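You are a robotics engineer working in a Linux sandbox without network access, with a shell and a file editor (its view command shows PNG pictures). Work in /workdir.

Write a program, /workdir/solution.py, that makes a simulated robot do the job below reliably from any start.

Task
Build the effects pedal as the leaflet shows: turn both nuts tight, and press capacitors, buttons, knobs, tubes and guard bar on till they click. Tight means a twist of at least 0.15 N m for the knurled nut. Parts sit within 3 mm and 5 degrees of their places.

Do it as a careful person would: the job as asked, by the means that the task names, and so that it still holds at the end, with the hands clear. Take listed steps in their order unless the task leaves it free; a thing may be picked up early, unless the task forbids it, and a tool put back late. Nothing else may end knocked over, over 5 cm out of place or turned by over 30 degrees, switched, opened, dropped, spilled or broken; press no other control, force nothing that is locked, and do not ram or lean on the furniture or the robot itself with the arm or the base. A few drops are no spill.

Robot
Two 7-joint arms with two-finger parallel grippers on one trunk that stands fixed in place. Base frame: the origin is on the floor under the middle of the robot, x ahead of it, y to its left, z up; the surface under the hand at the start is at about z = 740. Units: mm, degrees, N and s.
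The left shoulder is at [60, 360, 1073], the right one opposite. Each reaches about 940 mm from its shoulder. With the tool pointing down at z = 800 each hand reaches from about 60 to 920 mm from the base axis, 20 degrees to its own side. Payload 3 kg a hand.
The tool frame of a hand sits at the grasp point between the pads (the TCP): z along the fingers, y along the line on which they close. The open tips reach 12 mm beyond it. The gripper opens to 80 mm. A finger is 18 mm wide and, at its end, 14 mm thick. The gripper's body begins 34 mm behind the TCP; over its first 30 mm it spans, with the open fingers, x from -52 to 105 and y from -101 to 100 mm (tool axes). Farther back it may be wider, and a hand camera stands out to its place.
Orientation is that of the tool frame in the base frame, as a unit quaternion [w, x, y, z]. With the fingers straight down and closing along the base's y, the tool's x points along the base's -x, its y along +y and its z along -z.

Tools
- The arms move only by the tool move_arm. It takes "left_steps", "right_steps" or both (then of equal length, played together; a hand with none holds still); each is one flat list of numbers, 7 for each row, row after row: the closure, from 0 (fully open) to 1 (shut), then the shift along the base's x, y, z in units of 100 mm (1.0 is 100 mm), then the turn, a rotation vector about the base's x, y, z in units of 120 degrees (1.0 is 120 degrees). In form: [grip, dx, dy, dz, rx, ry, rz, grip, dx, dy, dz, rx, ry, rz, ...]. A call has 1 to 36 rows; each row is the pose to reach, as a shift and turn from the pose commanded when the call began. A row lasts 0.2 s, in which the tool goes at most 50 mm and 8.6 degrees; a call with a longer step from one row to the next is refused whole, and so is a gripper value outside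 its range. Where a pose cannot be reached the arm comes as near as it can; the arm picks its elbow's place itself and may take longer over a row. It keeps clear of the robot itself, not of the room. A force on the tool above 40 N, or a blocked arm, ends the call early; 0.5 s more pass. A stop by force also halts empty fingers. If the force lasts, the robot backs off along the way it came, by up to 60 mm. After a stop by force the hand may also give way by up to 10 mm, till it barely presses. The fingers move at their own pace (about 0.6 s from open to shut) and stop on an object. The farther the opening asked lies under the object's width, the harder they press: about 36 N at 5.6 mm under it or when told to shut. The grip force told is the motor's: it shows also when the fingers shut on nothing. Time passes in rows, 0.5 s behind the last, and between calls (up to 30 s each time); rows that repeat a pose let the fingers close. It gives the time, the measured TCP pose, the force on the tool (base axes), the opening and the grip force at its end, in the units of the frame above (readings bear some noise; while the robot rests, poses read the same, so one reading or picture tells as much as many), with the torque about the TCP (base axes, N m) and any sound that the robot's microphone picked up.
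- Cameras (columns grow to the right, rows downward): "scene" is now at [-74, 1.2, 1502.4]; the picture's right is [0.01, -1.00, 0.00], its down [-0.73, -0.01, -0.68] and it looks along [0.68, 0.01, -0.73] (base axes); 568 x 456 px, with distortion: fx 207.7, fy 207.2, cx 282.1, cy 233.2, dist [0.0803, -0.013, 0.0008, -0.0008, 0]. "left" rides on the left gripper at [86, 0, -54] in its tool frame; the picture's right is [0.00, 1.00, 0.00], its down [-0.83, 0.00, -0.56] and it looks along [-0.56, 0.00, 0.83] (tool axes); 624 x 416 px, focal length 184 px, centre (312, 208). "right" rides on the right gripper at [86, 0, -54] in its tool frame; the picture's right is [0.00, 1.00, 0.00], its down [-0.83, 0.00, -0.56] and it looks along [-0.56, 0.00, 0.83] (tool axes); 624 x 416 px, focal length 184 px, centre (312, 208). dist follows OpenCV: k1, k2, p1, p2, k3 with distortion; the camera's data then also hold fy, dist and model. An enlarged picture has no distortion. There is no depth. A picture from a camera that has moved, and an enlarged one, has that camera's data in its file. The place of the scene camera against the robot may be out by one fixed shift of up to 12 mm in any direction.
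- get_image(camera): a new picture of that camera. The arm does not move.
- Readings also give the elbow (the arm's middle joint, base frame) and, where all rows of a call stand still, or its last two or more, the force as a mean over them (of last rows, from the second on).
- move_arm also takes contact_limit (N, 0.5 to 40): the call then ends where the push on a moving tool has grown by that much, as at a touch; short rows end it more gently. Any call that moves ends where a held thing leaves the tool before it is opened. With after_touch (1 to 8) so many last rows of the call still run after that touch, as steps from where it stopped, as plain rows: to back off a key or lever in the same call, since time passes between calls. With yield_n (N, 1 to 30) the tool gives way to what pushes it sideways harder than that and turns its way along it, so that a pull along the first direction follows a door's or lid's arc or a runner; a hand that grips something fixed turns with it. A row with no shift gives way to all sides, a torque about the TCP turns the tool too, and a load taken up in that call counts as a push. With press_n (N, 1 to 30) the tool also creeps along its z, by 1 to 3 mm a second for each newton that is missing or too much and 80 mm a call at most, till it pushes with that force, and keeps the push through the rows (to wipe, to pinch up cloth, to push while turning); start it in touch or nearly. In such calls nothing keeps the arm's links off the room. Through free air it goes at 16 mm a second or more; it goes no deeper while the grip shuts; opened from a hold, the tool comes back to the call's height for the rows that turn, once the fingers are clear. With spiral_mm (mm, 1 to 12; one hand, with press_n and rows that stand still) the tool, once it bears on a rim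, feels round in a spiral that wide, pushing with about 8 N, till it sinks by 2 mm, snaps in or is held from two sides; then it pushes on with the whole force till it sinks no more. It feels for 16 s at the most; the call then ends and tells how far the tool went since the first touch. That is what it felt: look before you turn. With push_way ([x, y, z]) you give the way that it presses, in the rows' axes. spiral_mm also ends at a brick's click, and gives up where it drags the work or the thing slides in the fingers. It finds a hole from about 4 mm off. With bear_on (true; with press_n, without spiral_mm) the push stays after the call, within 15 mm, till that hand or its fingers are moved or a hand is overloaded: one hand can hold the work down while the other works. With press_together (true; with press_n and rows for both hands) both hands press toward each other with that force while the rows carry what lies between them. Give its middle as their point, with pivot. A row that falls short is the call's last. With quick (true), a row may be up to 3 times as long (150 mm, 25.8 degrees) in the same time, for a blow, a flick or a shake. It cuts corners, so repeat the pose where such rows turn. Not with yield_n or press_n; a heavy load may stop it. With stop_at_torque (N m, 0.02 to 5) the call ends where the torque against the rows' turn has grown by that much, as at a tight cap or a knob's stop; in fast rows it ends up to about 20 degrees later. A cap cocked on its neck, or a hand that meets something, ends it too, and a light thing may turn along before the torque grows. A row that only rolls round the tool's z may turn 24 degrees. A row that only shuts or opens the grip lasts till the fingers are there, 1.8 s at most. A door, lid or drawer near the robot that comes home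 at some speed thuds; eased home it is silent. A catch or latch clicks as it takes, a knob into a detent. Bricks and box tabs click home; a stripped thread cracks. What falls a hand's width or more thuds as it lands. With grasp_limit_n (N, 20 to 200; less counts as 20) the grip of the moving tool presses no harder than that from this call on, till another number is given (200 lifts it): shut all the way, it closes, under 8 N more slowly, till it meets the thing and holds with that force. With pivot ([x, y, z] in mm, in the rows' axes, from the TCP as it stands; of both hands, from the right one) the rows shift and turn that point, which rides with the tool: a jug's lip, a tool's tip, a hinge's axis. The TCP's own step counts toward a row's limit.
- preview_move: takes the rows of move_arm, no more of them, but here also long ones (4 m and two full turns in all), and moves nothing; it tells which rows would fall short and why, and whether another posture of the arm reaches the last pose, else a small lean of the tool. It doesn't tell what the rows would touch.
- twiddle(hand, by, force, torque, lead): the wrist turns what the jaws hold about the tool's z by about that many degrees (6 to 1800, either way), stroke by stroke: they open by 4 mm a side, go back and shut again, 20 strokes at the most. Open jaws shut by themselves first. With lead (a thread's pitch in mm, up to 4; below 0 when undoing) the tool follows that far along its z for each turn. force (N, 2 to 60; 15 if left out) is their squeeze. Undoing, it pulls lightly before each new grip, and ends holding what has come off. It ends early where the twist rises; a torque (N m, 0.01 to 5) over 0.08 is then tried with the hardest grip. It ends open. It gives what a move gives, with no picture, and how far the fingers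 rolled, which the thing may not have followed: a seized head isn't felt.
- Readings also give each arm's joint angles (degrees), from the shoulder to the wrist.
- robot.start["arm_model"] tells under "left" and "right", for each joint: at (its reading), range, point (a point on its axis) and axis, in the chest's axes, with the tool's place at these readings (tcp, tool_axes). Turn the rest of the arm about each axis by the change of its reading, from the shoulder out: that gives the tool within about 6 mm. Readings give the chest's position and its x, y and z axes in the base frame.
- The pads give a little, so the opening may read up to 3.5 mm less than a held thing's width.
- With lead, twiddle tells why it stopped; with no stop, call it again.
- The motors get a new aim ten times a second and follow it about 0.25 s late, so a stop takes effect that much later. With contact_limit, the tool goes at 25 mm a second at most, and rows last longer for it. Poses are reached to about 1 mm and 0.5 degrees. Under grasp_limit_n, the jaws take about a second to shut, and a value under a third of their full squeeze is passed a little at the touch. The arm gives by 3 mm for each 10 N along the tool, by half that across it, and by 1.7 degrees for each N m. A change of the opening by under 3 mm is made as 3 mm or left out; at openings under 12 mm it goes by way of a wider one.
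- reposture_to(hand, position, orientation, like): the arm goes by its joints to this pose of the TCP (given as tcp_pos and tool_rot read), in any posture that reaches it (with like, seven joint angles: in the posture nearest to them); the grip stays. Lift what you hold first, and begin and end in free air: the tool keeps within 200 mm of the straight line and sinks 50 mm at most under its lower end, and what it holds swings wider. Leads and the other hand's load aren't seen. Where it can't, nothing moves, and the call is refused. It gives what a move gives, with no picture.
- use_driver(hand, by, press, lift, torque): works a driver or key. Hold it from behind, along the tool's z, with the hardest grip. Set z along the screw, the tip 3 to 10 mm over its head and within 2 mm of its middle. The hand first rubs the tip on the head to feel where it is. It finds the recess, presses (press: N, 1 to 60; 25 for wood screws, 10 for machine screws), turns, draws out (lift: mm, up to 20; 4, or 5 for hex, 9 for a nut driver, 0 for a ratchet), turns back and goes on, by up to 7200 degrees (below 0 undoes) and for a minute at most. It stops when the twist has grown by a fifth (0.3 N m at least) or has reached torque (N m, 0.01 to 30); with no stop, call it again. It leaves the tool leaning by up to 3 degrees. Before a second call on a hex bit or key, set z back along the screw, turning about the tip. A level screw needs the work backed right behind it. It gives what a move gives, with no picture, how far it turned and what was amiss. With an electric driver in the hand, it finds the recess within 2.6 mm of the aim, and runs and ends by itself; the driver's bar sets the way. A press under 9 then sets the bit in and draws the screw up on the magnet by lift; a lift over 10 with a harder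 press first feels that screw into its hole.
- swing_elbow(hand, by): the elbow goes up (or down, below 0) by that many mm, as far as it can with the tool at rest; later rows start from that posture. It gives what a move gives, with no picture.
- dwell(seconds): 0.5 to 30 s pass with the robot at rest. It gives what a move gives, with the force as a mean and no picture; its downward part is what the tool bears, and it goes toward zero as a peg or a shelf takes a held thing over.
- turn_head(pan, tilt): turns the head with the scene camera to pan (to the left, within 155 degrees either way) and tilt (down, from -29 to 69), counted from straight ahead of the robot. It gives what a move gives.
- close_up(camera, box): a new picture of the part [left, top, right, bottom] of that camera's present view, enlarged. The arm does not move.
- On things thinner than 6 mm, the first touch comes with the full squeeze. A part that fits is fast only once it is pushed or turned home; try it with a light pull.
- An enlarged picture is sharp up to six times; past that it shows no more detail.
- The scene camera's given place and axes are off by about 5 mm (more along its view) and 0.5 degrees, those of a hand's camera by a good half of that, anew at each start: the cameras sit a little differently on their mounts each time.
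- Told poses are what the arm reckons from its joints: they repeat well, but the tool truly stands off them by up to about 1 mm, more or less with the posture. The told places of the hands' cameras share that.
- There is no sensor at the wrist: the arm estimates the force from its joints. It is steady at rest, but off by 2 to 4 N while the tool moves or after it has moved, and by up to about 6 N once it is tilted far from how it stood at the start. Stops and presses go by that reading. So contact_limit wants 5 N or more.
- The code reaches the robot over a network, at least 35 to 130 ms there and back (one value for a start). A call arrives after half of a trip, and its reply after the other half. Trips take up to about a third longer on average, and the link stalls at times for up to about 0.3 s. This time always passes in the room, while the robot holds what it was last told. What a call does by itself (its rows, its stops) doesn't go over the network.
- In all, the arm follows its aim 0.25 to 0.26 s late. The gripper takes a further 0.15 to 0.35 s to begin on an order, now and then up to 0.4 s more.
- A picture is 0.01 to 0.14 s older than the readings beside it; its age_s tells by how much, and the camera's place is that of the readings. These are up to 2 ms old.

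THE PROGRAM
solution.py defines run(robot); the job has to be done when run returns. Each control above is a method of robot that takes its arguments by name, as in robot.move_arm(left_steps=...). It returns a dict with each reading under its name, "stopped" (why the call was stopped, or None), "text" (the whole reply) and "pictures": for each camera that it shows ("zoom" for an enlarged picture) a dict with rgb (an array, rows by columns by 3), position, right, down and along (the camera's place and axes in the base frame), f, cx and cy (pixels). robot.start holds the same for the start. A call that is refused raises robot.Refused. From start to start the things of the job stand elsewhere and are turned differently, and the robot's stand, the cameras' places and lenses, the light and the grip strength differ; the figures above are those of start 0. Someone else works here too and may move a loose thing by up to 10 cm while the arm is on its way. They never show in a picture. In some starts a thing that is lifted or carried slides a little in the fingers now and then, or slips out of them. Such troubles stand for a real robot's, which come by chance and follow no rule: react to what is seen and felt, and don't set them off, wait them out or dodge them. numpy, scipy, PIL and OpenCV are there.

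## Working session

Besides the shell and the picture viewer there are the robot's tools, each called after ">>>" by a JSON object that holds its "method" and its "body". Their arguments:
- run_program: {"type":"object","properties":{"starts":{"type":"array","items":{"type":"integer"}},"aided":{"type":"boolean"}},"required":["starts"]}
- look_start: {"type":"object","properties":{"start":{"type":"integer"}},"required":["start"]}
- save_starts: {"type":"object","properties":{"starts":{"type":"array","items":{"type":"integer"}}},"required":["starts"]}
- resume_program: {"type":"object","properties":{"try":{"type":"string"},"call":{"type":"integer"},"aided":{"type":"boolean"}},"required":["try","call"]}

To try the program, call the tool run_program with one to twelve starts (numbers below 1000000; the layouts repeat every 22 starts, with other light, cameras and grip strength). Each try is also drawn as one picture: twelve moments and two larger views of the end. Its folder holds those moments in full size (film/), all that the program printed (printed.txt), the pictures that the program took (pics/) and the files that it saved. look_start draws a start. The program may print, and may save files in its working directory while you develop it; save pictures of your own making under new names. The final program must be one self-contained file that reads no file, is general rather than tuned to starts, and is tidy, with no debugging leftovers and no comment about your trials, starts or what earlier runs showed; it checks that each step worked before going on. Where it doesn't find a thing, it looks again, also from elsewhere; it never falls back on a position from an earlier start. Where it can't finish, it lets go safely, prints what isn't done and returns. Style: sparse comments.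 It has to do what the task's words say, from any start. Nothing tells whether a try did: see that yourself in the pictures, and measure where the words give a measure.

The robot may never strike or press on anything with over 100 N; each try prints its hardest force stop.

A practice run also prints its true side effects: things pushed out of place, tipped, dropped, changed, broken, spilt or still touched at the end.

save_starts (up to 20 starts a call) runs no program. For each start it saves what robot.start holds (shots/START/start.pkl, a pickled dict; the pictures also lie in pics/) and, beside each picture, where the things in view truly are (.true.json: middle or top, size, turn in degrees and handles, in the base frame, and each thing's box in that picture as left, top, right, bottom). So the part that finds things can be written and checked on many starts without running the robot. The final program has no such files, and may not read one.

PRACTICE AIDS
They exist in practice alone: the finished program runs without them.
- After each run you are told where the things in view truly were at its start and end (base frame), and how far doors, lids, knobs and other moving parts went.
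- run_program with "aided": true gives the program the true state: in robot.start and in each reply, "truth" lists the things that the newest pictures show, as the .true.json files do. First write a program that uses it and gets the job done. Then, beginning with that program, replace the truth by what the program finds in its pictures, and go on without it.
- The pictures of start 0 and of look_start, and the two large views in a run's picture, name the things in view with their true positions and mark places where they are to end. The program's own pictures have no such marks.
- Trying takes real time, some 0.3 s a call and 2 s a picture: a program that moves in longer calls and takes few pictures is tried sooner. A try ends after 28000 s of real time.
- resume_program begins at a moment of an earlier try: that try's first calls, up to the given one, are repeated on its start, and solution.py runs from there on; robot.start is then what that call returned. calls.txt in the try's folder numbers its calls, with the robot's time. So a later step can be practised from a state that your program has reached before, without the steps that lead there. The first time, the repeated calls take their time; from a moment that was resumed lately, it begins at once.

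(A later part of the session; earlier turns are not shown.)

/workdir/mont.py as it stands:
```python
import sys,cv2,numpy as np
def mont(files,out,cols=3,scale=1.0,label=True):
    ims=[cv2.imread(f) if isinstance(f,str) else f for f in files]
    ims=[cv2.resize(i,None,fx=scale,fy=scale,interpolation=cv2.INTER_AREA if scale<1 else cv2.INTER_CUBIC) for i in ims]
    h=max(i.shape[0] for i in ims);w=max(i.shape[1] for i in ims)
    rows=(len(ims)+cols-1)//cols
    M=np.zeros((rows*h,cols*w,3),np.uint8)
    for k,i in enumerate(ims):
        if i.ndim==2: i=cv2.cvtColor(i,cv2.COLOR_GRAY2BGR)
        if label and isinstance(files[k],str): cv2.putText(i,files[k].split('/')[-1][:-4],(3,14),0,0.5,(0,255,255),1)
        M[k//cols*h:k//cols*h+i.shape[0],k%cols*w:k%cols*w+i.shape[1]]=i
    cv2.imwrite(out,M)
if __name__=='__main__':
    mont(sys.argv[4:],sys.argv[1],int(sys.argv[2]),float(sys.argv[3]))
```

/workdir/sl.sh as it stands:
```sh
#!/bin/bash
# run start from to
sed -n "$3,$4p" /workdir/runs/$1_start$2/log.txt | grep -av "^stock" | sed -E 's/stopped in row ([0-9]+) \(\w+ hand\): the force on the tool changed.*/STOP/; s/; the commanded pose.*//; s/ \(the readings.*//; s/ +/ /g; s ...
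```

```bash
cd /workdir && ./sl.sh 022 40 975 1100 200 | grep -av "^  \." ; ./sl.sh 022 36 860 1100 200 | grep -av "^  \."; cat dev/lib.py dev/mshow.py
```

```text
 .790 move r [832.2,-240.2,856.7] F [-0.1,1.6,-0.5] w 21.8 j [10,51,-1,74,0,43,-80] 
 .791 move r [835.4,-240.1,838.8] F [0.6,2.0,-1.1] w 21.8 j [10,54,-1,72,0,43,-80] 
 .792 move r [836.2,-240.7,835.5] F [0.9,2.3,-1.0] w 21.8 j [10,54,-1,71,0,43,-80] 
 .793 move r [835.9,-239.7,834.6] F [0.9,1.7,-0.7] w 21.8 j [10,54,-1,72,0,42,-80] 
 .794 move r [839.7,-240.8,814.0] F [0.5,1.3,0.4] w 21.8 j [9,58,-1,69,0,42,-80] {cl}
pick guard bar right short -0.56 [-0.1 0.6 0.5 0.2 -0.2 0.3]
 .795 move r [839.8,-240.8,814.1] F [0.8,1.4,0.6] w 6.8 j [9,58,-1,69,0,42,-80] 
 .796 move r [839.3,-240.7,824.1] F [0.4,2.0,-1.4] w 6.8 j [9,56,-1,69,0,43,-80] 
 .797 move r [840.0,-240.4,856.9] F [0.0,1.4,-0.6] w 6.8 j [9,53,-1,70,0,46,-80] 
 .798 move r [836.3,-221.8,919.0] F [0.9,1.3,0.7] w 0.0 j [10,48,0,70,-1,51,-78] stopped in row 4 (right hand): the held thing left the tool
TROUBLE the guard bar slipped out of the right hand
 .799 move r [751.7,-48.6,900.4] F [1.1,0.9,-0.9] w 79.9 j [23,49,0,69,0,61,-55] 
pedal [134] 0.54 1.0 [-0.1 0.3 0.2 0. -0. 0.2] z 0.14
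 .801 move r [549.8,-560.6,969.1] F [0.2,2.6,-0.1] w 79.9 j [0,4,-23,129,3,46,-24] 
 .802 move l [688.7,160.6,1059.2] F [-2.9,-1.0,-0.9] w 79.6 j [16,20,0,92,0,67,18] 
 .807 move l [550.1,560.3,969.8] F [0.1,-1.3,-0.2] w 79.6 j [-6,4,-15,129,2,46,-23] 
 .808 move r [689.4,-179.3,1059.2] F [0.2,0.5,-0.3] w 79.9 j [24,19,-9,94,3,66,14] 
 .813 move r [549.4,-560.2,969.3] F [0.4,2.3,-0.7] w 79.9 j [2,4,-24,129,2,46,-24] 
 .814 move l [779.4,220.0,1009.5] F [-0.2,0.0,-1.0] w 79.6 j [12,37,-2,73,1,69,10] 
 .819 move l [550.4,560.5,969.3] F [0.0,-1.3,0.5] w 79.6 j [-8,4,-14,129,1,46,-23] 
 .820 move r [779.8,-239.6,1009.8] F [0.0,2.1,-1.4] w 79.9 j [18,37,-12,74,8,69,5] 
 .825 move r [688.0,-9.9,861.9] F [0.3,0.7,0.0] w 79.9 j [36,44,-9,84,8,51,24] 
 .827 move r [549.9,-560.2,969.8] F [0.1,1.5,-1.5] w 79.9 j [4,5,-26,129,3,46,-24] 
 .828 move l [746.4,59.7,862.2] F [-0.2,-2.4,0.0] w 79.6 j [18,50,7,73,-7,56,-52] 
 .830 move l [549.3,560.2,969.2] F [-0.8,-2.5,0.0] w 79.6 j [-7,4,-14,129,1,45,-23] 
 .831 move r [869.0,-262.0,885.3] F [0.0,2.2,0.3] w 79.9 j [9,56,-5,62,17,49,-43] 
see guard bar [153] 0.38 [ 889.1 -244.7 753.9] [ 9.8 5.9 -0.4 0.1 -0. -3.5] tilt 90.22 TRUE d [1.9 4.7 1.1] tilt 99 yaw -103.0
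TROUBLE the guard bar is not where it was seen
 .833 move r [753.0,-48.0,900.4] F [0.7,1.2,-0.6] w 79.9 j [27,49,-4,68,3,61,-57] 
pedal [154] 0.54 1.0 [ 0.2 0. 0. 0. -0. -0.1] z 0.18
 .835 move r [549.5,-560.7,969.2] F [0.6,1.7,-1.3] w 79.9 j [8,5,-31,129,4,46,-25] 
 .836 move l [689.7,160.0,1060.0] F [-0.8,-0.8,0.1] w 79.6 j [14,20,3,92,-1,67,18] 
 .841 move l [549.6,560.6,969.7] F [0.0,-0.6,0.4] w 79.6 j [-8,4,-13,129,1,46,-23] 
 .842 move r [689.1,-179.7,1059.3] F [0.7,1.4,-0.3] w 79.9 j [29,19,-15,94,5,66,12] 
 .847 move r [550.5,-560.5,969.6] F [2.5,1.1,0.5] w 79.9 j [7,5,-30,129,3,46,-24] 
 .848 move l [779.7,220.0,1009.1] F [-0.9,0.3,-0.1] w 79.6 j [13,37,-3,73,2,69,9] 
 .853 move l [549.8,560.4,969.4] F [-0.4,-1.4,0.7] w 79.6 j [-6,4,-15,129,1,46,-23] 
 .854 move r [779.2,-239.5,1010.0] F [0.4,1.6,-0.5] w 79.9 j [22,37,-17,74,11,69,3] 
 .859 move r [873.9,-274.4,875.9] F [0.7,2.5,0.4] w 79.9 j [11,57,-9,63,15,45,-22] 
see guard bar [171] 0.15 [ 891.9 -261.1 754. ] [ 5.8 6.6 8.9 -0.5 -0.4 -2.6] tilt 89.99 TRUE d [-0.9 21.1 1. ] tilt 99 yaw -103.0
TROUBLE the guard bar is not where it was seen
 .861 move r [752.2,-47.9,900.2] F [1.2,1.3,-0.4] w 79.9 j [24,49,-1,68,1,62,-56] 
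pedal [172] 0.55 1.0 [-0.1 -0.6 0. -0. 0. 0. ] z 0.22
 .863 move r [550.3,-560.5,969.4] F [-0.3,3.6,-0.8] w 79.9 j [5,5,-27,129,3,46,-24] 
 .864 move l [689.4,160.6,1059.6] F [-1.4,0.5,-1.1] w 79.6 j [15,20,2,92,0,67,18] 
 .869 move l [549.3,560.1,969.8] F [-3.4,0.3,-0.8] w 79.6 j [-8,4,-14,129,1,46,-23] 
 .870 move r [689.0,-179.6,1059.8] F [0.3,1.5,0.2] w 79.9 j [27,19,-13,94,4,67,13] 
 .875 move r [549.8,-560.2,969.6] F [1.0,2.2,-0.8] w 79.9 j [5,4,-27,129,3,46,-24] 
 .876 move l [779.7,219.9,1009.4] F [-1.8,-1.6,-1.3] w 79.6 j [13,37,-3,73,2,69,9] 
 .881 move l [550.4,559.9,970.0] F [-0.8,-2.4,-0.2] w 79.6 j [-6,4,-15,129,1,46,-23] 
 .882 move r [780.0,-239.6,1009.1] F [0.5,1.1,-0.1] w 79.9 j [20,37,-15,74,10,69,4] 
 .887 move r [688.0,-10.2,862.9] F [-0.3,1.8,-0.5] w 79.9 j [36,44,-9,84,8,52,24] 
 .889 move r [550.0,-560.6,969.2] F [1.6,2.1,-0.1] w 79.9 j [7,5,-29,129,3,46,-24] 
 .890 move l [746.3,59.2,862.5] F [-1.2,-0.4,1.2] w 79.6 j [18,50,8,73,-7,56,-52] 
 .892 move l [549.8,560.3,969.6] F [0.2,-0.8,1.1] w 79.6 j [-7,4,-14,129,1,46,-23] 
 .893 move r [746.7,-79.4,862.2] F [0.6,1.2,1.0] w 79.9 j [25,48,-4,76,3,55,-59] 
 .895 move r [745.4,-10.7,918.0] F [0.9,1.3,-1.2] w 79.9 j [17,52,15,62,-12,67,-147] 
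 .897 move r [576.8,-483.0,962.9] F [0.8,2.0,-0.7] w 79.9 j [2,5,-15,129,1,45,-40] 
 .898 move r [550.1,-560.7,969.1] F [1.0,2.6,0.6] w 79.9 j [-1,4,-20,129,2,46,-23] 
 .899 move l [603.7,50.4,1039.0] F [-1.3,-1.2,-0.8] w 79.6 j [19,15,10,103,-2,61,11] 
 .904 move l [550.4,560.4,969.8] F [-0.7,-0.5,-1.3] w 79.6 j [-8,4,-13,129,1,46,-23] 
 .905 move r [604.1,-69.0,1040.1] F [0.4,1.3,-1.5] w 79.9 j [27,13,1,105,0,61,8] 
 .910 move r [550.4,-560.8,969.1] F [0.9,1.7,-0.4] w 79.9 j [0,4,-21,129,2,46,-24] 
 .911 move l [774.2,319.7,1029.7] F [-1.1,-1.1,-0.5] w 79.6 j [3,32,0,78,0,69,-47] 
 .916 move l [549.8,560.8,969.4] F [0.2,-1.4,-0.1] w 79.6 j [-7,4,-15,129,1,46,-23] 
 .917 move r [773.7,-339.7,1029.4] F [0.4,1.9,0.1] w 79.9 j [6,32,-6,78,3,69,-50] 
 .922 move r [549.6,-561.0,969.5] F [0.0,1.5,-0.7] w 79.9 j [0,4,-22,129,2,45,-24] 
 .923 move l [588.9,332.6,861.1] F [0.0,-0.9,-1.8] w 79.6 j [3,16,0,131,1,31,-38] 
see guard bar [209] 0.36 [611.9 321.6 753.4] [ 2.4 9.5 -0.5 -7.1 7.7 -0.2] tilt 97.63 TRUE d [ 279.1 -561.6 1.6] tilt 99 yaw -103.0
TROUBLE the guard bar is not where it was seen
 .925 move l [751.4,27.8,899.9] F [0.1,1.2,-0.4] w 79.6 j [20,52,7,64,-7,64,-50] 
pedal [210] 0.62 1.0 [-0.5 1.3 -0.6 0. 0. -0.2] z -0.37
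 .927 move l [689.8,161.5,1059.5] F [0.5,-1.8,-2.5] w 79.6 j [21,20,-5,92,1,66,16] 
 .932 move l [549.3,559.6,969.5] F [-1.1,-1.4,-1.7] w 79.6 j [-1,4,-20,129,2,46,-24] 
 .933 move r [689.5,-179.9,1059.4] F [1.0,1.2,-0.6] w 79.9 j [20,19,-4,94,1,66,15] 
 .938 move r [549.5,-560.6,970.0] F [1.3,1.5,-1.5] w 79.9 j [-2,4,-20,129,2,46,-23] 
 .939 move l [779.9,220.2,1010.0] F [-1.7,-0.6,-1.1] w 79.6 j [17,37,-8,73,5,69,8] 
 .944 move l [549.7,560.5,968.8] F [0.8,-1.3,0.2] w 79.6 j [-1,4,-21,129,2,46,-24] 
 .945 move r [779.6,-239.5,1008.6] F [0.4,2.0,0.6] w 79.9 j [16,36,-9,75,6,68,6] 
 .950 move r [688.3,-9.1,862.1] F [0.6,0.7,-1.0] w 79.9 j [32,44,-4,84,4,51,26] 
 .952 move r [869.0,-258.6,885.6] F [0.7,1.5,-0.9] w 79.9 j [3,56,4,62,6,49,-38] 
see guard bar [228] 0.38 [ 883.3 -239.5 754. ] [ 4.8 8.2 -0.2 -0.1 0.3 -1.5] tilt 90.15 TRUE d [ 7.7 -0.5 1. ] tilt 99 yaw -103.0
TROUBLE the guard bar is not where it was seen
 .954 move r [751.3,-47.3,899.4] F [0.6,1.7,-0.7] w 79.9 j [18,49,8,69,-7,61,-52] 
pedal [229] 0.53 1.0 [ 0.2 -0.7 0.5 -0. -0.1 0.3] z 0.17
 .956 move r [549.8,-560.4,969.8] F [1.1,1.0,-1.0] w 79.9 j [-8,4,-14,129,1,46,-23] 
 .957 move l [689.5,160.4,1059.2] F [-1.1,0.6,-0.4] w 79.6 j [21,20,-5,92,1,67,16] 
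 .962 move l [549.2,560.8,969.9] F [0.6,-2.4,0.5] w 79.6 j [-1,4,-21,129,2,46,-24] 
 .963 move r [688.2,-179.4,1059.1] F [1.6,1.3,-0.2] w 79.9 j [13,19,2,94,-1,66,16] 
 .968 move r [550.7,-561.0,969.9] F [0.1,1.6,-1.1] w 79.9 j [-9,4,-13,129,1,46,-23] 
 .969 move l [779.9,220.1,1009.6] F [-0.4,0.0,-0.8] w 79.6 j [17,37,-8,73,5,69,8] 
 .974 move l [549.7,560.4,969.1] F [0.0,-1.0,-0.8] w 79.6 j [-1,4,-20,129,2,46,-23] 
 .975 move r [779.5,-239.8,1009.4] F [0.0,1.5,-0.6] w 79.9 j [11,36,-3,74,2,69,8] 
 .980 move r [687.9,-10.2,862.5] F [-0.6,0.6,1.2] w 79.9 j [28,44,0,84,0,51,29] 
 .982 move r [550.1,-560.0,968.7] F [1.0,2.2,-0.8] w 79.9 j [-6,4,-16,129,2,45,-24] 
 .983 move l [745.7,60.1,862.1] F [0.8,-0.7,0.7] w 79.6 j [20,50,4,73,-3,56,-54] 
 .985 move l [550.0,560.0,970.1] F [0.7,-0.6,-0.1] w 79.6 j [-1,4,-21,129,2,46,-23] 
 .986 move r [746.3,-78.9,862.7] F [1.2,1.4,0.1] w 79.9 j [17,48,6,76,-6,55,-54] 
 .988 move r [744.8,-10.0,918.0] F [0.7,1.9,-0.5] w 79.9 j [12,53,24,62,-21,67,-144] 
 .728 move r [690.7,-239.9,833.3] F [0.5,-0.6,-1.5] w 22.3 j [-30,47,46,103,-44,49,-52] 
 .729 move r [689.4,-239.4,832.0] F [0.8,-0.9,-1.3] w 22.3 j [-30,47,46,104,-45,48,-52] 
 .730 move r [690.9,-238.9,813.9] F [-0.1,-1.1,-1.0] w 22.3 j [-30,50,46,102,-47,48,-51] {cl}
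pick guard bar right short -0.54 [-0.6 -0.5 0.5 0.1 -0.1 0. ]
 .731 move r [690.9,-238.8,813.9] F [0.0,-1.1,-0.9] w 6.8 j [-30,50,46,102,-47,48,-51] 
 .732 move r [690.9,-238.9,824.1] F [0.7,-1.1,-1.8] w 6.8 j [-30,48,46,102,-46,49,-51] 
 .733 move r [690.1,-239.6,856.9] F [1.2,-0.8,-1.9] w 0.0 j [-32,45,49,103,-43,51,-53] stopped in row 5 (right hand): the held thing left the tool
TROUBLE the guard bar slipped out of the right hand
 .734 move r [600.9,-48.4,900.1] F [2.1,-1.5,-1.0] w 79.6 j [-17,39,53,108,-38,53,-25] 
pedal [164] 0.62 1.0 [-0.6 0.7 -0.4 -0.1 0. -0.1] z -0.14
 .736 move r [550.0,-560.4,969.4] F [1.0,1.3,-1.4] w 79.6 j [-68,6,46,129,-6,46,-18] 
 .737 move l [539.3,160.3,1059.8] F [0.0,0.2,-0.9] w 79.9 j [-7,-4,29,125,2,59,20] 
 .742 move l [550.7,561.0,968.9] F [0.5,-1.4,0.5] w 79.9 j [-26,4,3,129,0,46,-22] 
 .743 move r [539.7,-179.5,1059.5] F [1.7,0.8,0.8] w 79.6 j [-54,-17,71,125,18,61,7] 
 .748 move r [664.6,-276.4,860.3] F [-0.3,1.5,0.8] w 79.6 j [-43,45,55,110,-48,52,-61] 
see guard bar [173] 0.77 [ 660.1 -241.9 753.6] [ -2.6 6.9 -0.3 3.5 -13.8 -1.1] tilt 104.46 TRUE d [ 9.9 -4.1 7.4] tilt 103 yaw -78.0
marks 1 [-0.9 -0.2 -0.2]
 .750 move r [601.1,-263.6,831.8] F [1.7,0.7,-1.8] w 79.6 j [-35,32,43,125,-38,36,16] 
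see guard bar [173,174] 0.52 [ 661.4 -245.7 756.1] [ 1.3 -3.8 2.4 -0.7 2.3 -0.3] tilt 102.08 TRUE d [ 8.6 -0.3 4.9] tilt 103 yaw -78.0
marks 1 [-1. -0.2 -0.2]
PLAN guard bar [ 661.4 -245.7 756.1] ('right',4.4,24) t 1397.2
 .752 move r [650.1,-194.3,809.1] F [-2.1,0.9,0.0] w 23.4 j [-39,53,56,114,-72,40,-114] 
 .753 move r [656.1,-188.1,807.8] F [-0.7,0.0,-1.1] w 23.4 j [-38,54,56,113,-74,41,-130] 
see guard bar [175] 0.65 [ 656. -248.9 754. ] [-5.4 -3.2 -2.1 -3.2 -2.5 2.1] tilt 103.75 TRUE d [14. 2.9 7. ] tilt 103 yaw -78.0
 .755 move r [647.5,-190.6,801.2] F [0.8,0.3,-1.2] w 23.4 j [-37,52,54,115,-79,40,-127] 
 .756 move r [647.5,-190.6,793.5] F [1.2,0.6,-1.6] w 23.4 j [-36,53,53,114,-80,40,-126] 
 .757 move r [648.3,-190.6,790.6] F [0.0,0.3,-0.7] w 23.4 j [-36,53,52,114,-80,39,-126] 
 .758 move r [648.3,-190.6,789.2] F [-1.4,0.4,-0.3] w 23.4 j [-36,53,52,114,-81,38,-126] 
 .759 move r [647.8,-190.9,764.7] F [0.4,0.5,1.1] w 23.4 j [-34,56,50,112,-83,39,-124] {cl} STOP
pick guard bar right short 5.13 [ 0.1 0.2 -5.1 0.1 -0.1 0.1]
TROUBLE the fingers met something beside the guard bar
 .760 move r [647.1,-188.0,806.1] F [0.7,-0.5,-1.3] w 23.4 j [-37,52,54,115,-78,40,-127] 
 .761 move r [600.9,-48.4,900.2] F [1.0,-0.7,-1.0] w 79.9 j [-20,41,57,107,-43,54,-23] 
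pedal [176] 0.61 1.0 [ 0. -0.2 0.1 -0. 0. 0.1] z -0.06
 .763 move r [549.6,-560.4,969.2] F [1.8,-0.2,-0.1] w 79.9 j [-85,9,63,129,-12,47,-13] 
 .764 move l [539.6,160.7,1059.7] F [0.0,0.6,-0.9] w 79.9 j [-3,-4,26,125,2,59,20] 
 .769 move l [549.8,560.6,969.3] F [0.0,-1.4,-0.5] w 79.9 j [-22,4,0,129,0,46,-22] 
 .770 move r [539.8,-179.5,1059.6] F [1.2,-1.0,-1.7] w 79.9 j [-61,-25,75,125,27,64,0] 
 .775 move r [665.9,-276.1,861.1] F [0.1,2.3,-2.1] w 79.9 j [-133,-35,139,112,32,44,-112] 
see guard bar [185] 0.84 [ 660.8 -244.6 755.1] [ -2.6 3.7 1.2 4.2 -12.7 -1.5] tilt 103.19 TRUE d [ 9.2 -1.4 5.9] tilt 103 yaw -78.0
marks 1 [-1. -0.2 -0.2]
 .777 move r [601.1,-265.2,832.1] F [0.3,-1.3,0.0] w 79.9 j [-116,-38,127,124,48,40,-42] 
see guard bar [185,186] 0.6 [ 661.8 -247.2 757.8] [ 1. -2.6 2.7 -0.5 2. 0.1] tilt 101.13 TRUE d [8.2 1.2 3.2] tilt 103 yaw -78.0
marks 1 [-1. -0.2 -0.2]
PLAN guard bar [ 661.8 -247.2 757.8] ('left',6.4,24) t 1463.0
 .779 move r [549.3,-560.4,969.3] F [2.1,-0.2,-2.3] w 79.9 j [-123,-26,98,127,32,53,-45] 
 .780 repo r [549.4,-560.5,969.1] F [0.3,2.3,0.9] w 79.9 j [-36,4,14,129,-1,46,-21] 
 .781 move r [549.7,-560.1,969.5] F [-0.6,1.5,-0.9] w 79.9 j [-36,4,14,129,-1,46,-20] 
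 .782 move l [650.0,-145.4,969.6] F [-0.7,-0.4,-1.3] w 23.8 j [24,50,30,64,-35,68,-101] 
 .783 move l [656.7,-190.7,806.6] F [-0.1,-0.1,-0.2] w 23.8 j [33,74,26,43,-38,64,-110] 
see guard bar [187] 0.6 [ 659.6 -248. 756.2] [-2.2 -0.8 -1.7 -2.3 3.7 -0. ] tilt 96.99 TRUE d [10.4 2. 4.8] tilt 103 yaw -78.0
 .785 move l [655.0,-190.4,805.3] F [0.5,-0.6,-0.4] w 23.8 j [32,74,27,42,-36,64,-113] 
 .786 move l [654.3,-190.5,786.3] F [-0.9,-1.5,-0.8] w 23.8 j [32,77,27,39,-36,64,-113] 
 .787 move l [655.2,-190.4,782.6] F [-1.1,-0.3,-1.4] w 23.8 j [34,79,27,36,-35,65,-114] 
 .788 move l [654.4,-190.8,782.2] F [0.1,-0.3,-1.2] w 23.8 j [32,77,27,40,-36,63,-112] 
 .789 move l [655.1,-189.5,762.2] F [0.8,-1.3,0.5] w 23.8 j [35,83,26,31,-35,65,-115] {cl}
pick guard bar left short 0.01 [-0.4 -0.3 -0. -0.1 -0.2 -0.3]
 .790 move l [655.2,-189.5,762.3] F [0.9,-0.4,0.0] w 6.8 j [35,82,26,32,-35,65,-115] 
 .791 move l [655.2,-189.2,772.3] F [-0.1,-0.6,-2.2] w 6.8 j [34,80,27,35,-35,64,-114] 
 .792 move l [654.9,-190.9,804.2] F [0.3,-0.2,-2.3] w 6.8 j [32,75,27,40,-35,65,-113] 
 .793 move l [532.2,164.3,872.1] F [-0.3,-1.1,-0.3] w 6.8 j [-62,48,70,141,0,17,-89] 
load 188 guard bar 0.62 0.72 [ 0. 0. -0.6 -0.1 -1. -0.1] TRUE d [-0.3 9.3 -5.8] tilt 52 yaw 1.0
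 .795 move r [591.3,77.2,954.8] F [0.0,-0.6,-0.7] w 21.6 j [0,30,39,110,43,26,-6] 
 .796 move r [590.6,111.9,919.2] F [0.2,-0.1,-0.3] w 21.6 j [4,37,38,106,41,22,-5] 
handover 189 0.76 0.93 [ 2.2 -0.1 0.9 1.2 -0.7 0.4] TRUE d [-2.6 9.4 -6.7] tilt 52 yaw 1.0
 .798 move r [593.3,121.6,909.6] F [1.4,-1.6,-0.7] w 21.6 j [5,40,38,104,41,21,-7] 
 .799 move r [592.5,123.8,907.3] F [0.7,-0.1,-1.6] w 21.6 j [5,40,38,104,42,20,-7] 
 .800 move r [592.7,125.0,906.1] F [-0.5,-0.4,-0.6] w 21.6 j [5,41,38,104,41,21,-7] 
 .801 move r [593.2,139.5,891.5] F [-0.1,-0.3,1.8] w 21.6 j [8,43,37,101,41,20,-6] {cl}
 .802 move r [593.2,140.7,890.4] F [0.6,0.0,2.1] w 21.6 j [8,44,37,101,41,19,-6] 
 .803 move r [593.2,140.6,890.3] F [0.5,-0.9,1.8] w 6.8 j [8,44,37,101,41,19,-7] 
 .804 move l [532.2,164.5,872.2] F [2.4,-0.4,0.3] w 43.9 j [-62,48,70,141,0,17,-89] 
 .805 move l [531.6,223.9,910.9] F [0.1,-1.0,-1.1] w 43.9 j [-77,46,78,143,-1,27,-91] 
 .806 move l [550.2,560.1,969.7] F [-0.6,-2.6,-1.0] w 43.9 j [-81,8,59,129,-10,47,-15] 
 .807 move r [644.2,50.6,934.7] F [-0.2,-0.8,-2.9] w 6.8 j [20,38,18,84,-13,59,-48] 
pedal [190] 0.52 0.83 [-0.4 -0.6 0.1 0. -0. -0.5] z -0.01
 .809 move r [644.2,-10.3,874.6] F [1.4,-0.2,0.3] w 6.8 j [15,37,17,95,-13,48,-51] 
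pedal [190,191] 0.54 1.53 [ 0.1 0. -0.1 0. 0. 0. ] z -0.06
member cover 0.54 1.38 [0.1 0.9 0. 0. 0. 0.2]
 .811 move r [644.2,-9.2,869.5] F [0.0,0.2,-1.8] w 6.8 j [16,38,17,95,-13,48,-51] 
 .812 move r [645.0,-9.2,865.8] F [-0.7,0.4,-1.2] w 6.8 j [16,38,17,95,-14,47,-51] 
 .813 move r [644.6,-9.1,865.5] F [0.7,0.1,1.6] w 6.8 j [16,38,17,95,-14,47,-51] 
< truncated lines 182-225 >
...ed [ 6.5 -3.9 21.9] [ 1.1 0.3 -2.2] aim [ -4. -0.4 -18. ] False
 .846 move r [648.2,-7.1,855.5] F [8.1,-1.8,25.6] w 6.8 j [16,39,16,95,-15,45,-51] 
pressed [ 8.1 -1.8 25.6] [ 1.3 0.3 -2.7] aim [ -4.9 -0.6 -21. ] False
 .847 move r [646.3,-7.3,850.7] F [6.4,0.2,22.2] w 6.8 j [16,40,16,95,-15,45,-50] 
pressed [ 6.4 0.2 22.2] [-0.6 0.1 -7.5] aim [ -5.9 -0.9 -24. ] False
 .848 move r [645.1,-7.3,850.6] F [0.3,0.5,-1.7] w 6.8 j [16,40,17,95,-14,46,-51] 
 .849 move r [645.1,-7.3,850.7] F [0.2,0.4,-1.5] w 13.0 j [16,40,17,95,-14,46,-51] 
 .850 move r [646.2,-7.4,913.4] F [-0.1,1.3,-2.0] w 13.0 j [15,34,18,94,-12,52,-52] heard: thud
pedal [192] 0.48 1.0 [-0.1 -0.1 0.1 -0. -0. 0.1] z 0.05
member guard bar 0.12 1.0 [ 0.5 0. -1. -0.3 3. -0.1]
 .852 move r [694.4,-41.3,884.2] F [0.5,0.6,-1.3] w 79.9 j [4,44,28,86,-24,55,-120] 
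pedal [192,193] 0.47 1.94 [ 0.1 -0.3 -0. -0. -0.1 -0.1] z 0.03
member guard bar 0.14 1.79 [ 0.8 -0.1 -1.8 0.3 1.1 -1.4]
 .854 move r [557.3,-29.6,852.7] F [0.0,-2.4,-0.3] w 79.9 j [26,26,7,117,-5,36,17] 
pedal [192,193,194] 0.49 2.68 [ 0.1 0.1 -0. 0. -0.1 0. ] z -0.02
member guard bar 0.11 2.6 [ 0.5 -0.2 -1.1 0.2 3. -0. ]
NOT DONE guard bar TRUE d [ 63.5 2. -79.7] tilt 92 yaw 92.0 t 1580.0
 .856 move r [549.9,-560.3,968.7] F [1.4,0.7,-0.7] w 79.9 j [-7,4,-14,129,1,46,-23] 
 .857 move l [644.3,-9.8,912.2] F [-0.1,-0.3,-0.5] w 0.0 j [-9,50,54,90,-44,63,-33] 
pedal [195] 0.48 0.98 [ 0.3 -0.1 0.3 -0.1 0.1 0.3] z 0.25
 .859 move l [644.7,-10.3,886.5] F [-1.0,0.2,0.2] w 0.0 j [-8,52,52,90,-45,61,-33] 
 .860 move l [644.8,-8.7,884.0] F [-0.3,-0.7,0.0] w 0.0 j [-8,52,52,90,-45,60,-32] 
 .861 move l [644.8,-10.0,881.3] F [-0.5,-1.6,-0.7] w 0.0 j [-7,52,52,90,-45,60,-33] 
 .862 move l [644.9,-10.0,865.7] F [-0.2,0.0,-0.7] w 0.0 j [-7,53,50,90,-46,59,-32] {cl}
 .863 move l [644.9,-10.0,862.4] F [-0.2,0.0,0.5] w 0.0 j [-7,54,51,90,-47,59,-32] 
pressed [-0.2 0. 0.5] [ 0. 0. -3.3] aim [ 0. 0. -3.] False
 .864 move l [645.0,-10.0,862.5] F [-0.2,0.3,0.3] w 0.0 j [-7,54,51,90,-47,59,-32] 
PRESS HOME [ 0.2 -0.3 -8. ] False
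 .865 move l [645.0,-9.5,924.5] F [-0.7,0.8,-1.1] w 0.0 j [-9,49,54,89,-43,64,-34] 
pedal [196] 0.49 1.0 [-0. -0.1 -0.1 -0. -0. -0. ] z 0.11
member guard bar 0.08 1.0 [ 0.1 -0. -0.3 0.3 -2. -0.4]
 .867 move l [557.7,7.6,852.4] F [-0.8,0.8,-0.2] w 79.6 j [-6,38,44,112,-37,45,39] 
pedal [196,197] 0.5 1.77 [ 0.1 0.1 0. -0. -0. -0. ] z 0.15
member guard bar 0.08 1.67 [-0.1 0.1 0.7 -1. -2.1 -0.4]
 .869 move l [695.0,20.6,884.3] F [-0.3,-0.8,-1.5] w 79.6 j [-11,61,59,80,-54,68,-106] 
pedal [196,197,198] 0.49 2.66 [ 0.1 -0. -0.1 0. -0. -0.1] z 0.07
member guard bar 0.1 2.65 [ 0.1 -0.1 0.9 -0.6 -2.1 0. ]
NOT DONE guard bar TRUE d [ 63.1 1.9 -79.8] tilt 92 yaw 92.0 t 1608.1
TROUBLE the guard bar does not sit in its place
PLAN guard bar [644.9 -9.9 833.8] ('left',0.7,22) t 1608.1
 .871 move l [644.5,-9.6,898.2] F [1.0,-0.8,-1.1] w 22.3 j [-9,51,53,90,-45,62,-32] 
see guard bar [199] 0.14 [644.4 -9.8 833.8] [-0.5 0.1 0. 0.5 2.3 -0. ] tilt 2.34 TRUE d [ 63.6 1.8 -79.8] tilt 92 yaw 92.0
TROUBLE the guard bar seems to have moved
 .873 move l [639.9,16.9,944.1] F [0.8,-1.3,-0.2] w 79.6 j [-13,44,55,94,-40,63,-26] 
see guard bar [200] 0.41 [651.7 -1.3 836.7] [ 6.8 8.6 2.9 2.2 -2. 0.6] tilt 2.99 TRUE d [ 56.3 -6.7 -82.7] tilt 92 yaw 92.0
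marks 1 [-0. -0. 1.]
 .875 move l [709.1,19.2,917.3] F [-1.0,0.1,-0.2] w 79.6 j [-10,61,60,75,-52,73,-108] 
see guard bar [200,201] 0.33 [650.7 3.6 836.2] [-1. 4.9 -0.5 4.3 3.2 1.1] tilt 6.72 TRUE d [ 57.3 -11.6 -82.2] tilt 92 yaw 92.0
TROUBLE the guard bar is not where it was seen
 .877 move l [600.5,27.8,900.1] F [0.4,-0.1,-0.9] w 79.6 j [-17,43,56,105,-43,56,-22] 
pedal [202] 0.63 1.0 [ 0.2 -0.3 -0.2 0. 0.1 0.2] z -0.1
 .879 move l [539.8,160.3,1059.1] F [0.8,-1.2,-0.4] w 79.6 j [-49,-11,69,124,13,60,12] 
 .884 move l [550.2,560.5,969.2] F [-0.5,-1.3,-0.7] w 79.6 j [-62,5,41,129,-5,46,-18] 
 .885 move r [539.8,-180.3,1059.1] F [1.6,-0.3,-2.4] w 79.9 j [11,-5,8,126,0,58,19] 
 .890 move r [731.6,-35.0,861.7] F [0.0,0.0,-1.1] w 79.9 j [14,50,15,74,-14,57,-47] 
see guard bar [211] 0.43 [733.5 -7.3 754. ] [ 0.1 0.9 -0.3 1.8 0.1 0.5] tilt 90.11 TRUE d [-25.5 -0.7 0. ] tilt 92 yaw 92.0
marks 1 [ 1. 0. -0.]
 .892 move r [709.1,-6.7,861.0] F [0.6,-0.8,-0.7] w 79.9 j [27,48,1,77,-1,55,29] 
see guard bar [211,212] 0.48 [734.1 -7.2 754.2] [ 0.5 0.1 0.3 -0.4 6.7 0.1] tilt 96.79 TRUE d [-26.1 -0.8 -0.2] tilt 92 yaw 92.0
marks 1 [ 1. 0. -0.1]
PLAN guard bar [734.1 -7.2 754.2] ('right',2.7,24) t 1654.3
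 .894 move r [728.1,-65.8,806.2] F [1.2,-0.9,-2.2] w 24.1 j [20,55,3,71,0,59,21] 
see guard bar [213] 0.55 [733.8 -6.7 754.2] [-0.3 0.6 0. 1.9 -3.7 1.6] tilt 93.06 TRUE d [-25.8 -1.3 -0.2] tilt 92 yaw 92.0
 .896 move r [727.4,-66.0,803.6] F [-0.5,-0.4,-1.6] w 24.1 j [20,52,3,77,0,51,20] 
 .897 move r [728.8,-65.8,784.7] F [0.6,0.7,0.0] w 24.1 j [20,55,3,75,0,51,19] 
 .898 move r [728.3,-66.0,782.2] F [1.2,0.4,1.0] w 24.1 j [20,55,3,76,0,50,20] 
 .899 move r [728.3,-65.0,779.8] F [0.8,-1.2,-0.2] w 24.1 j [20,55,3,76,0,50,20] 
 .900 move r [728.0,-64.9,762.7] F [2.4,1.9,0.0] w 24.1 j [20,57,3,75,0,49,20] {cl} STOP
pick guard bar right short 1.13 [ 0.3 -0.4 -1.1 0.1 0.1 -0.2]
 .901 move r [728.0,-65.0,762.7] F [2.6,1.9,-0.2] w 10.1 j [20,57,3,75,0,49,20] 
 .902 move r [728.1,-65.0,772.6] F [1.2,1.4,-2.4] w 10.1 j [20,56,3,75,0,49,20] 
 .903 move r [728.3,-65.4,804.0] F [-0.5,0.9,-2.1] w 10.1 j [20,53,3,77,0,51,20] 
tight route -0.77 -1.27
 .904 move r [647.6,110.6,874.3] F [1.7,-0.5,-1.6] w 10.1 j [-3,55,46,95,12,20,-79] 
load 214 guard bar 0.45 0.85 [ 0.9 -0. 1.2 0. 1.4 0. ] TRUE d [ 0.4 -17.3 -18.5] tilt 140 yaw 178.0
 .906 move l [590.3,203.0,951.6] F [1.1,0.4,0.7] w 22.3 j [-50,20,58,128,41,43,-25] 
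 .907 move l [589.4,168.4,916.8] F [0.9,-0.7,0.1] w 22.3 j [-43,27,56,128,40,35,-25] 
handover 215 0.51 0.9 [ 0.3 -0.7 0.4 0.6 -0.8 -0.9] TRUE d [ 0.1 -16.4 -20.3] tilt 140 yaw 178.0
 .909 move l [590.4,157.2,907.4] F [-0.1,-0.4,0.5] w 22.3 j [-41,28,55,128,39,33,-25] 
 .910 move l [589.6,155.1,905.3] F [0.9,-0.2,0.6] w 22.3 j [-40,29,55,128,39,32,-25] 
 .911 move l [590.7,154.0,903.4] F [0.5,0.8,0.6] w 22.3 j [-40,29,55,127,39,32,-25] 
 .912 move l [589.5,138.9,889.4] F [2.0,-1.2,0.1] w 22.3 j [-37,31,54,127,39,29,-24] {cl}
 .913 move l [590.4,138.2,889.3] F [1.5,0.1,-0.5] w 22.3 j [-37,32,54,127,38,29,-24] 
 .914 move l [590.5,138.2,889.2] F [1.7,-0.1,-0.7] w 0.0 j [-37,32,54,127,38,29,-24] 
 .915 move l [590.5,138.2,889.2] F [1.7,-0.2,-0.6] w 22.0 j [-37,32,54,127,38,29,-24] 
 .916 move l [590.3,187.7,938.0] F [1.3,-2.1,-1.9] w 22.0 j [-48,23,58,128,39,39,-25] 
TROUBLE the fingers shut at 0 mm on the guard bar
 .917 move r [648.0,110.9,916.4] F [2.2,-0.1,-1.0] w 10.1 j [-4,51,48,96,12,23,-77] 
 .918 move l [550.1,560.5,969.5] F [0.2,-0.9,-0.6] w 22.0 j [-56,5,34,129,-4,46,-19] 
 .919 move r [510.0,-126.9,806.1] F [1.3,-1.3,-2.0] w 10.1 j [9,23,16,134,-15,23,-6] 
load 216 guard bar 0.29 0.85 [ 0.4 -0.1 -0.3 0.8 2. -0.1] TRUE d [-17.5 -18.5 -2.9] tilt 96 yaw 135.0
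 .921 move r [509.8,-127.0,782.0] F [1.0,0.6,-2.4] w 10.1 j [11,26,13,134,-18,20,-4] 
 .922 move r [509.8,-126.2,778.4] F [0.9,0.1,-1.6] w 10.1 j [10,27,14,134,-17,20,-5] 
 .923 move r [510.2,-126.5,776.8] F [-0.5,0.4,-1.9] w 10.1 j [11,27,13,133,-18,20,-4] 
 .924 move r [510.2,-126.7,764.3] F [1.4,1.3,2.6] w 10.1 j [12,29,12,133,-19,19,-3] {cl}
 .925 move r [509.8,-126.5,763.9] F [-0.1,1.2,0.8] w 15.8 j [12,29,12,133,-19,19,-4] 
 .926 move r [509.7,-126.3,805.4] F [2.3,1.4,-2.1] w 15.8 j [9,23,16,134,-15,23,-6] 
 .927 move r [600.8,-50.0,900.3] F [0.8,-0.5,-2.9] w 79.6 j [5,27,25,110,-16,45,-39] 
pedal [217] 0.66 1.0 [-1.3 0.8 0. 0. 0.1 0. ] z -0.1
 .929 move r [550.1,-560.3,969.1] F [0.1,1.2,-2.3] w 79.6 j [-23,4,1,129,0,46,-21] 
 .930 move l [539.8,160.5,1059.6] F [0.1,-0.9,-0.3] w 79.6 j [-42,-9,63,125,9,59,15] 
 .935 move l [550.2,560.4,969.0] F [0.3,-1.8,-0.6] w 79.6 j [-56,5,34,129,-4,46,-19] 
 .936 move r [539.6,-179.2,1059.1] F [1.0,0.2,-0.4] w 79.6 j [-2,-5,22,126,2,58,19] 
 .941 move r [443.6,-131.5,862.0] F [1.0,-0.8,-0.7] w 79.6 j [4,7,25,147,-6,26,-43] 
see guard bar [226] 0.6 [ 450.8 -104.5 753.9] [ 0.8 -1.9 -0.7 -0.5 0.1 1.6] tilt 89.92 TRUE d [5.2 6.5 0.1] tilt 92 yaw 135.0
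marks 1 [-0.7 -0.7 0. ]
 .943 move r [388.1,-106.5,831.8] F [0.5,0.5,-0.6] w 79.6 j [19,8,17,153,-7,19,43] 
see guard bar [226,227] 0.64 [ 450.7 -104.4 753.8] [-0. 0.1 -0.1 -0.1 -0.2 -1. ] tilt 90.02 TRUE d [5.3 6.4 0.2] tilt 92 yaw 135.0
import sys,glob,pickle,os,importlib,types
sys.path.insert(0,'/workdir'); sys.path.insert(0,'/workdir/dev')
from mont import mont
for _f in sorted(glob.glob('/workdir/src/*.py')): exec(compile(open(_f).read(),_f,'exec'))
np.set_printoptions(precision=2,suppress=True,linewidth=170)
def bgr(pic,g=0.7): return np.ascontiguousarray((255*(pic.rgb[...,::-1]/255.)**g).astype(np.uint8))
def overlay(pic,model,pose,im=None,col=None,up=1):
    im=bgr(pic) if im is None else im
    t=Trace(pic,model,pose)
    if len(t.P)==0: return im
    t.match(2); m=t.misses(pose)
    for uv,w,e in zip(t.uv,t.weight,m):
        cv2.circle(im,(int(round(uv[0]*4)),int(round(uv[1]*4))),4,col or ((0,255,0) if w>0.5 and abs(e)<1.5 else (255,0,255)),-1,cv2.LINE_AA,2)
    return im
def crop(im,uv,w,h,z=1):
    M=np.array([[z,0,w/2-z*uv[0]],[0,z,h/2-z*uv[1]]],float); return cv2.warpAffine(im,M,(w,h),flags=cv2.INTER_LINEAR)
def orthop(pic,O,ex,ey,ru,rv,res=0.2,grid=10):
    u=np.arange(ru[0],ru[1],res); v=np.arange(rv[1],rv[0],-res)
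    P=np.array(O,float)+u[None,:,None]*np.array(ex,float)+v[:,None,None]*np.array(ey,float)
    im=cv2.remap(bgr(pic),pic.project(P).astype(np.float32),None,cv2.INTER_CUBIC)
    o=im.copy()
    for g in range(int(np.ceil(ru[0]/grid))*grid,int(ru[1])+1,grid):
        x=int(round((g-ru[0])/res)); cv2.line(o,(x,0),(x,im.shape[0]),(0,255,0),1); cv2.putText(im,str(g),(x+2,10),0,0.35,(0,255,255))
    for g in range(int(np.ceil(rv[0]/grid))*grid,int(rv[1])+1,grid):
        y=int(round((rv[1]-g)/res)); cv2.line(o,(0,y),(im.shape[1],y),(0,255,0),1); cv2.putText(im,str(g),(1,y-2),0,0.35,(0,255,255))
    return cv2.addWeighted(im,0.75,o,0.25,0)
def fitdims(dims,items,mounts,reaches=(4,2.5,1.5,1,0.6,0.5),fixed=()):
    """items: list of (pose,[pics]); fits dims, poses, mounts"""
    keys=[k for k in dims if k not in fixed]; dims=dict(dims); poses=[i[1] for i in items]
    nm=len(mounts); d0=dict(dims); base=[m.error for m in mounts]
    x=np.zeros(len(keys)+6*len(items)+6*nm)
    def un(x):
        d=dict(d0); d.update({k:d0[k]+v for k,v in zip(keys,x)}); o=len(keys)
        return d,[p.nudged(x[o+6*i:o+6*i+6]) for i,p in enumerate(poses)],[b.nudged(x[o+6*len(items)+6*i:][:6]) for i,b in enumerate(base)]
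    for reach in reaches:
        d,ps,ms=un(x)
        for m,e in zip(mounts,ms): m.error=e
        tr=[]
        for i,(make,_,pics,_) in enumerate(items):
            for p in pics:
                mod=make(d); t=Trace(p,mod,ps[i])
                if len(t.P)<4: continue
                t.match(max(2,round(reach*p.scale(ps[i].p))))
                eye=ps[i].inv@p.camera.p; E=np.concatenate(mod.edges(eye))[:,0]
                from scipy.spatial import cKDTree
                idx=cKDTree(E).query(t.P)[1]; D=[]
                for k in keys:
                    for h in (1e-3,-1e-3):
                        dd=dict(d); dd[k]+=h; E2=np.concatenate(make(dd).edges(eye))[:,0]
                        if E2.shape==E.shape: D.append((E2-E)[idx]/h); break
                    else: D.append(0*t.P)
                tr.append((i,t,t.P.copy(),np.array(D).reshape(len(keys),len(t.P),3)))
        x0=x.copy()
        def mis(x):
            _,ps,ms=un(x); out=[]
            for i,t,P,D in tr:
                t.P=P+np.tensordot((x-x0)[:len(keys)],D,1)
                e=ms[mounts.index(t.picture.mount)] if t.picture.mount in mounts else t.picture.mount.error
                out.append(t.misses(ps[i],t.picture.told@e))
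            return np.concatenate(out)
        w=np.concatenate([t.weight for _,t,_,_ in tr])
        x=solve(mis,w,[max(1,reaches[0]/2)]*len(keys)+[v for i in items for v in i[3]]+[3,3,3,.3,.3,.3]*nm,x,max(1,reach*1.2))
        r=mis(x); print('reach',reach,'q',np.mean(w/(1+(r/1.5)**4)).round(2),end='; ')
    d,ps,ms=un(x)
    for m,e in zip(mounts,ms): m.error=e
    print(); print({k:round(float(v),2) for k,v in d.items()})
    for p,i in zip(ps,items):
        if i[3][0]>.01: print('pose',p.p,rotvec(p.R))
    for m in mounts: print('mount',m.error.p,rotvec(m.error.R))
    return d,ps
import json
class FakeArm:
    def __init__(s,n): s.name=n
KINDS={k.name:k for k in (BASE,BOARD,COVER,STAND,BAR,LEAFLET,TRANSFORMER,NUT,TUBE,CAPACITOR,BUTTON,CREAM_KNOB,YELLOW_KNOB,TEAL_KNOB)}
def load(run,mounts=None,use_saved=True):
    if not run.startswith('/'): run='/workdir/runs/'+run.replace('/','_start')
    idx=pickle.load(open(run+'/index.pkl','rb')); files=sorted(glob.glob(run+'/pics/*_zoom.png'),key=lambda f:int(os.path.basename(f).split('_')[0]))
    class L:
        def __len__(s): return min(len(idx),len(files))
        def __getitem__(s,i):
            e=idx[i]; d=json.load(open(files[i][:-4]+'.json')); d['rgb']=cv2.imread(files[i])[...,::-1]; tool=Pose(*e['tool'])
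            if 'cam' in e: m=Mount(Pose(*e['cam'])); m.cast=e['cast']
            else: m=Mount(tool.inv@Pose(d['position'],Rotation.from_matrix(np.array([d['right'],d['down'],d['along']]).T).as_matrix())@Pose(*e['mount']))
            p=Picture(d,m,tool,[(Pose(*a),hand_solids(w)) for a,w in e['arms']]); p.tag=e['tag']; p.hand=e['hand']; p.truth=e['truth']; p.id=i; p.e=e
            k=0 if e['hand']=='left' else 1; p.width_mm=e['arms'][k][1]
            p.load=e.get('loads',[0,0])[k]; p.load=p.load and (KINDS[p.load[0]],Pose(*p.load[1:]))
            return p
        def tagged(s,t,hand=None): return [s[i] for i in range(len(s)) if idx[i]['tag'].startswith(t) and hand in(None,idx[i]['hand'])]
    l=L(); l.idx=idx; return l
def bench_of(pic):
    e=pic.e; base=[t for t in e['things'] if t[0]=='base'][0]; b=Bench(vec(*base[1][:2],e['level'])); b.mat=Pose(b.middle+vec(-20,0,0)); b.half=vec(169,348.5); b.bare=b.inside(b.cells)>4
    for n,p,R,f in e['things']: t=Thing(KINDS[n],Pose(p,R)); t.pose=t.pose.shifted(40*Z*(n=='guard bar' and R[2,2]>.9 and not f and p[2]<e['level']+10)); t.fixed=f; b.things.append(t)
    return b
DATA=[0,1,2,3,8,9,10,13,17,18]
def true_things(s):
    import truth; return truth.things(s%22)
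def true_base(s): return np.array([t['centre'] for t in true_things(s) if 'base' in t['name']][0])-[0,0,34]
from lib import *
sc=float(sys.argv[1]); ims=[]
for a in sys.argv[2:]:
    run,ids=a.split(':'); L=load('/workdir/runs/'+run.replace('/','_start'),use_saved=True)
    for i in map(int,ids.split(',')):
        im=cv2.resize(bgr(L[i]),None,fx=sc,fy=sc,interpolation=cv2.INTER_AREA); cv2.putText(im,f'{run}:{i}',(3,14),0,0.45,(0,255,255),1); ims.append(im)
mont(ims,'/tmp/a.png',min(len(ims),int(1300/624/sc)))
```

```bash
cd /workdir/dev && python mshow.py 0.75 022/40:142,150,153 022/36:173,174,175,185,186,187
```

```text
(no output)
```

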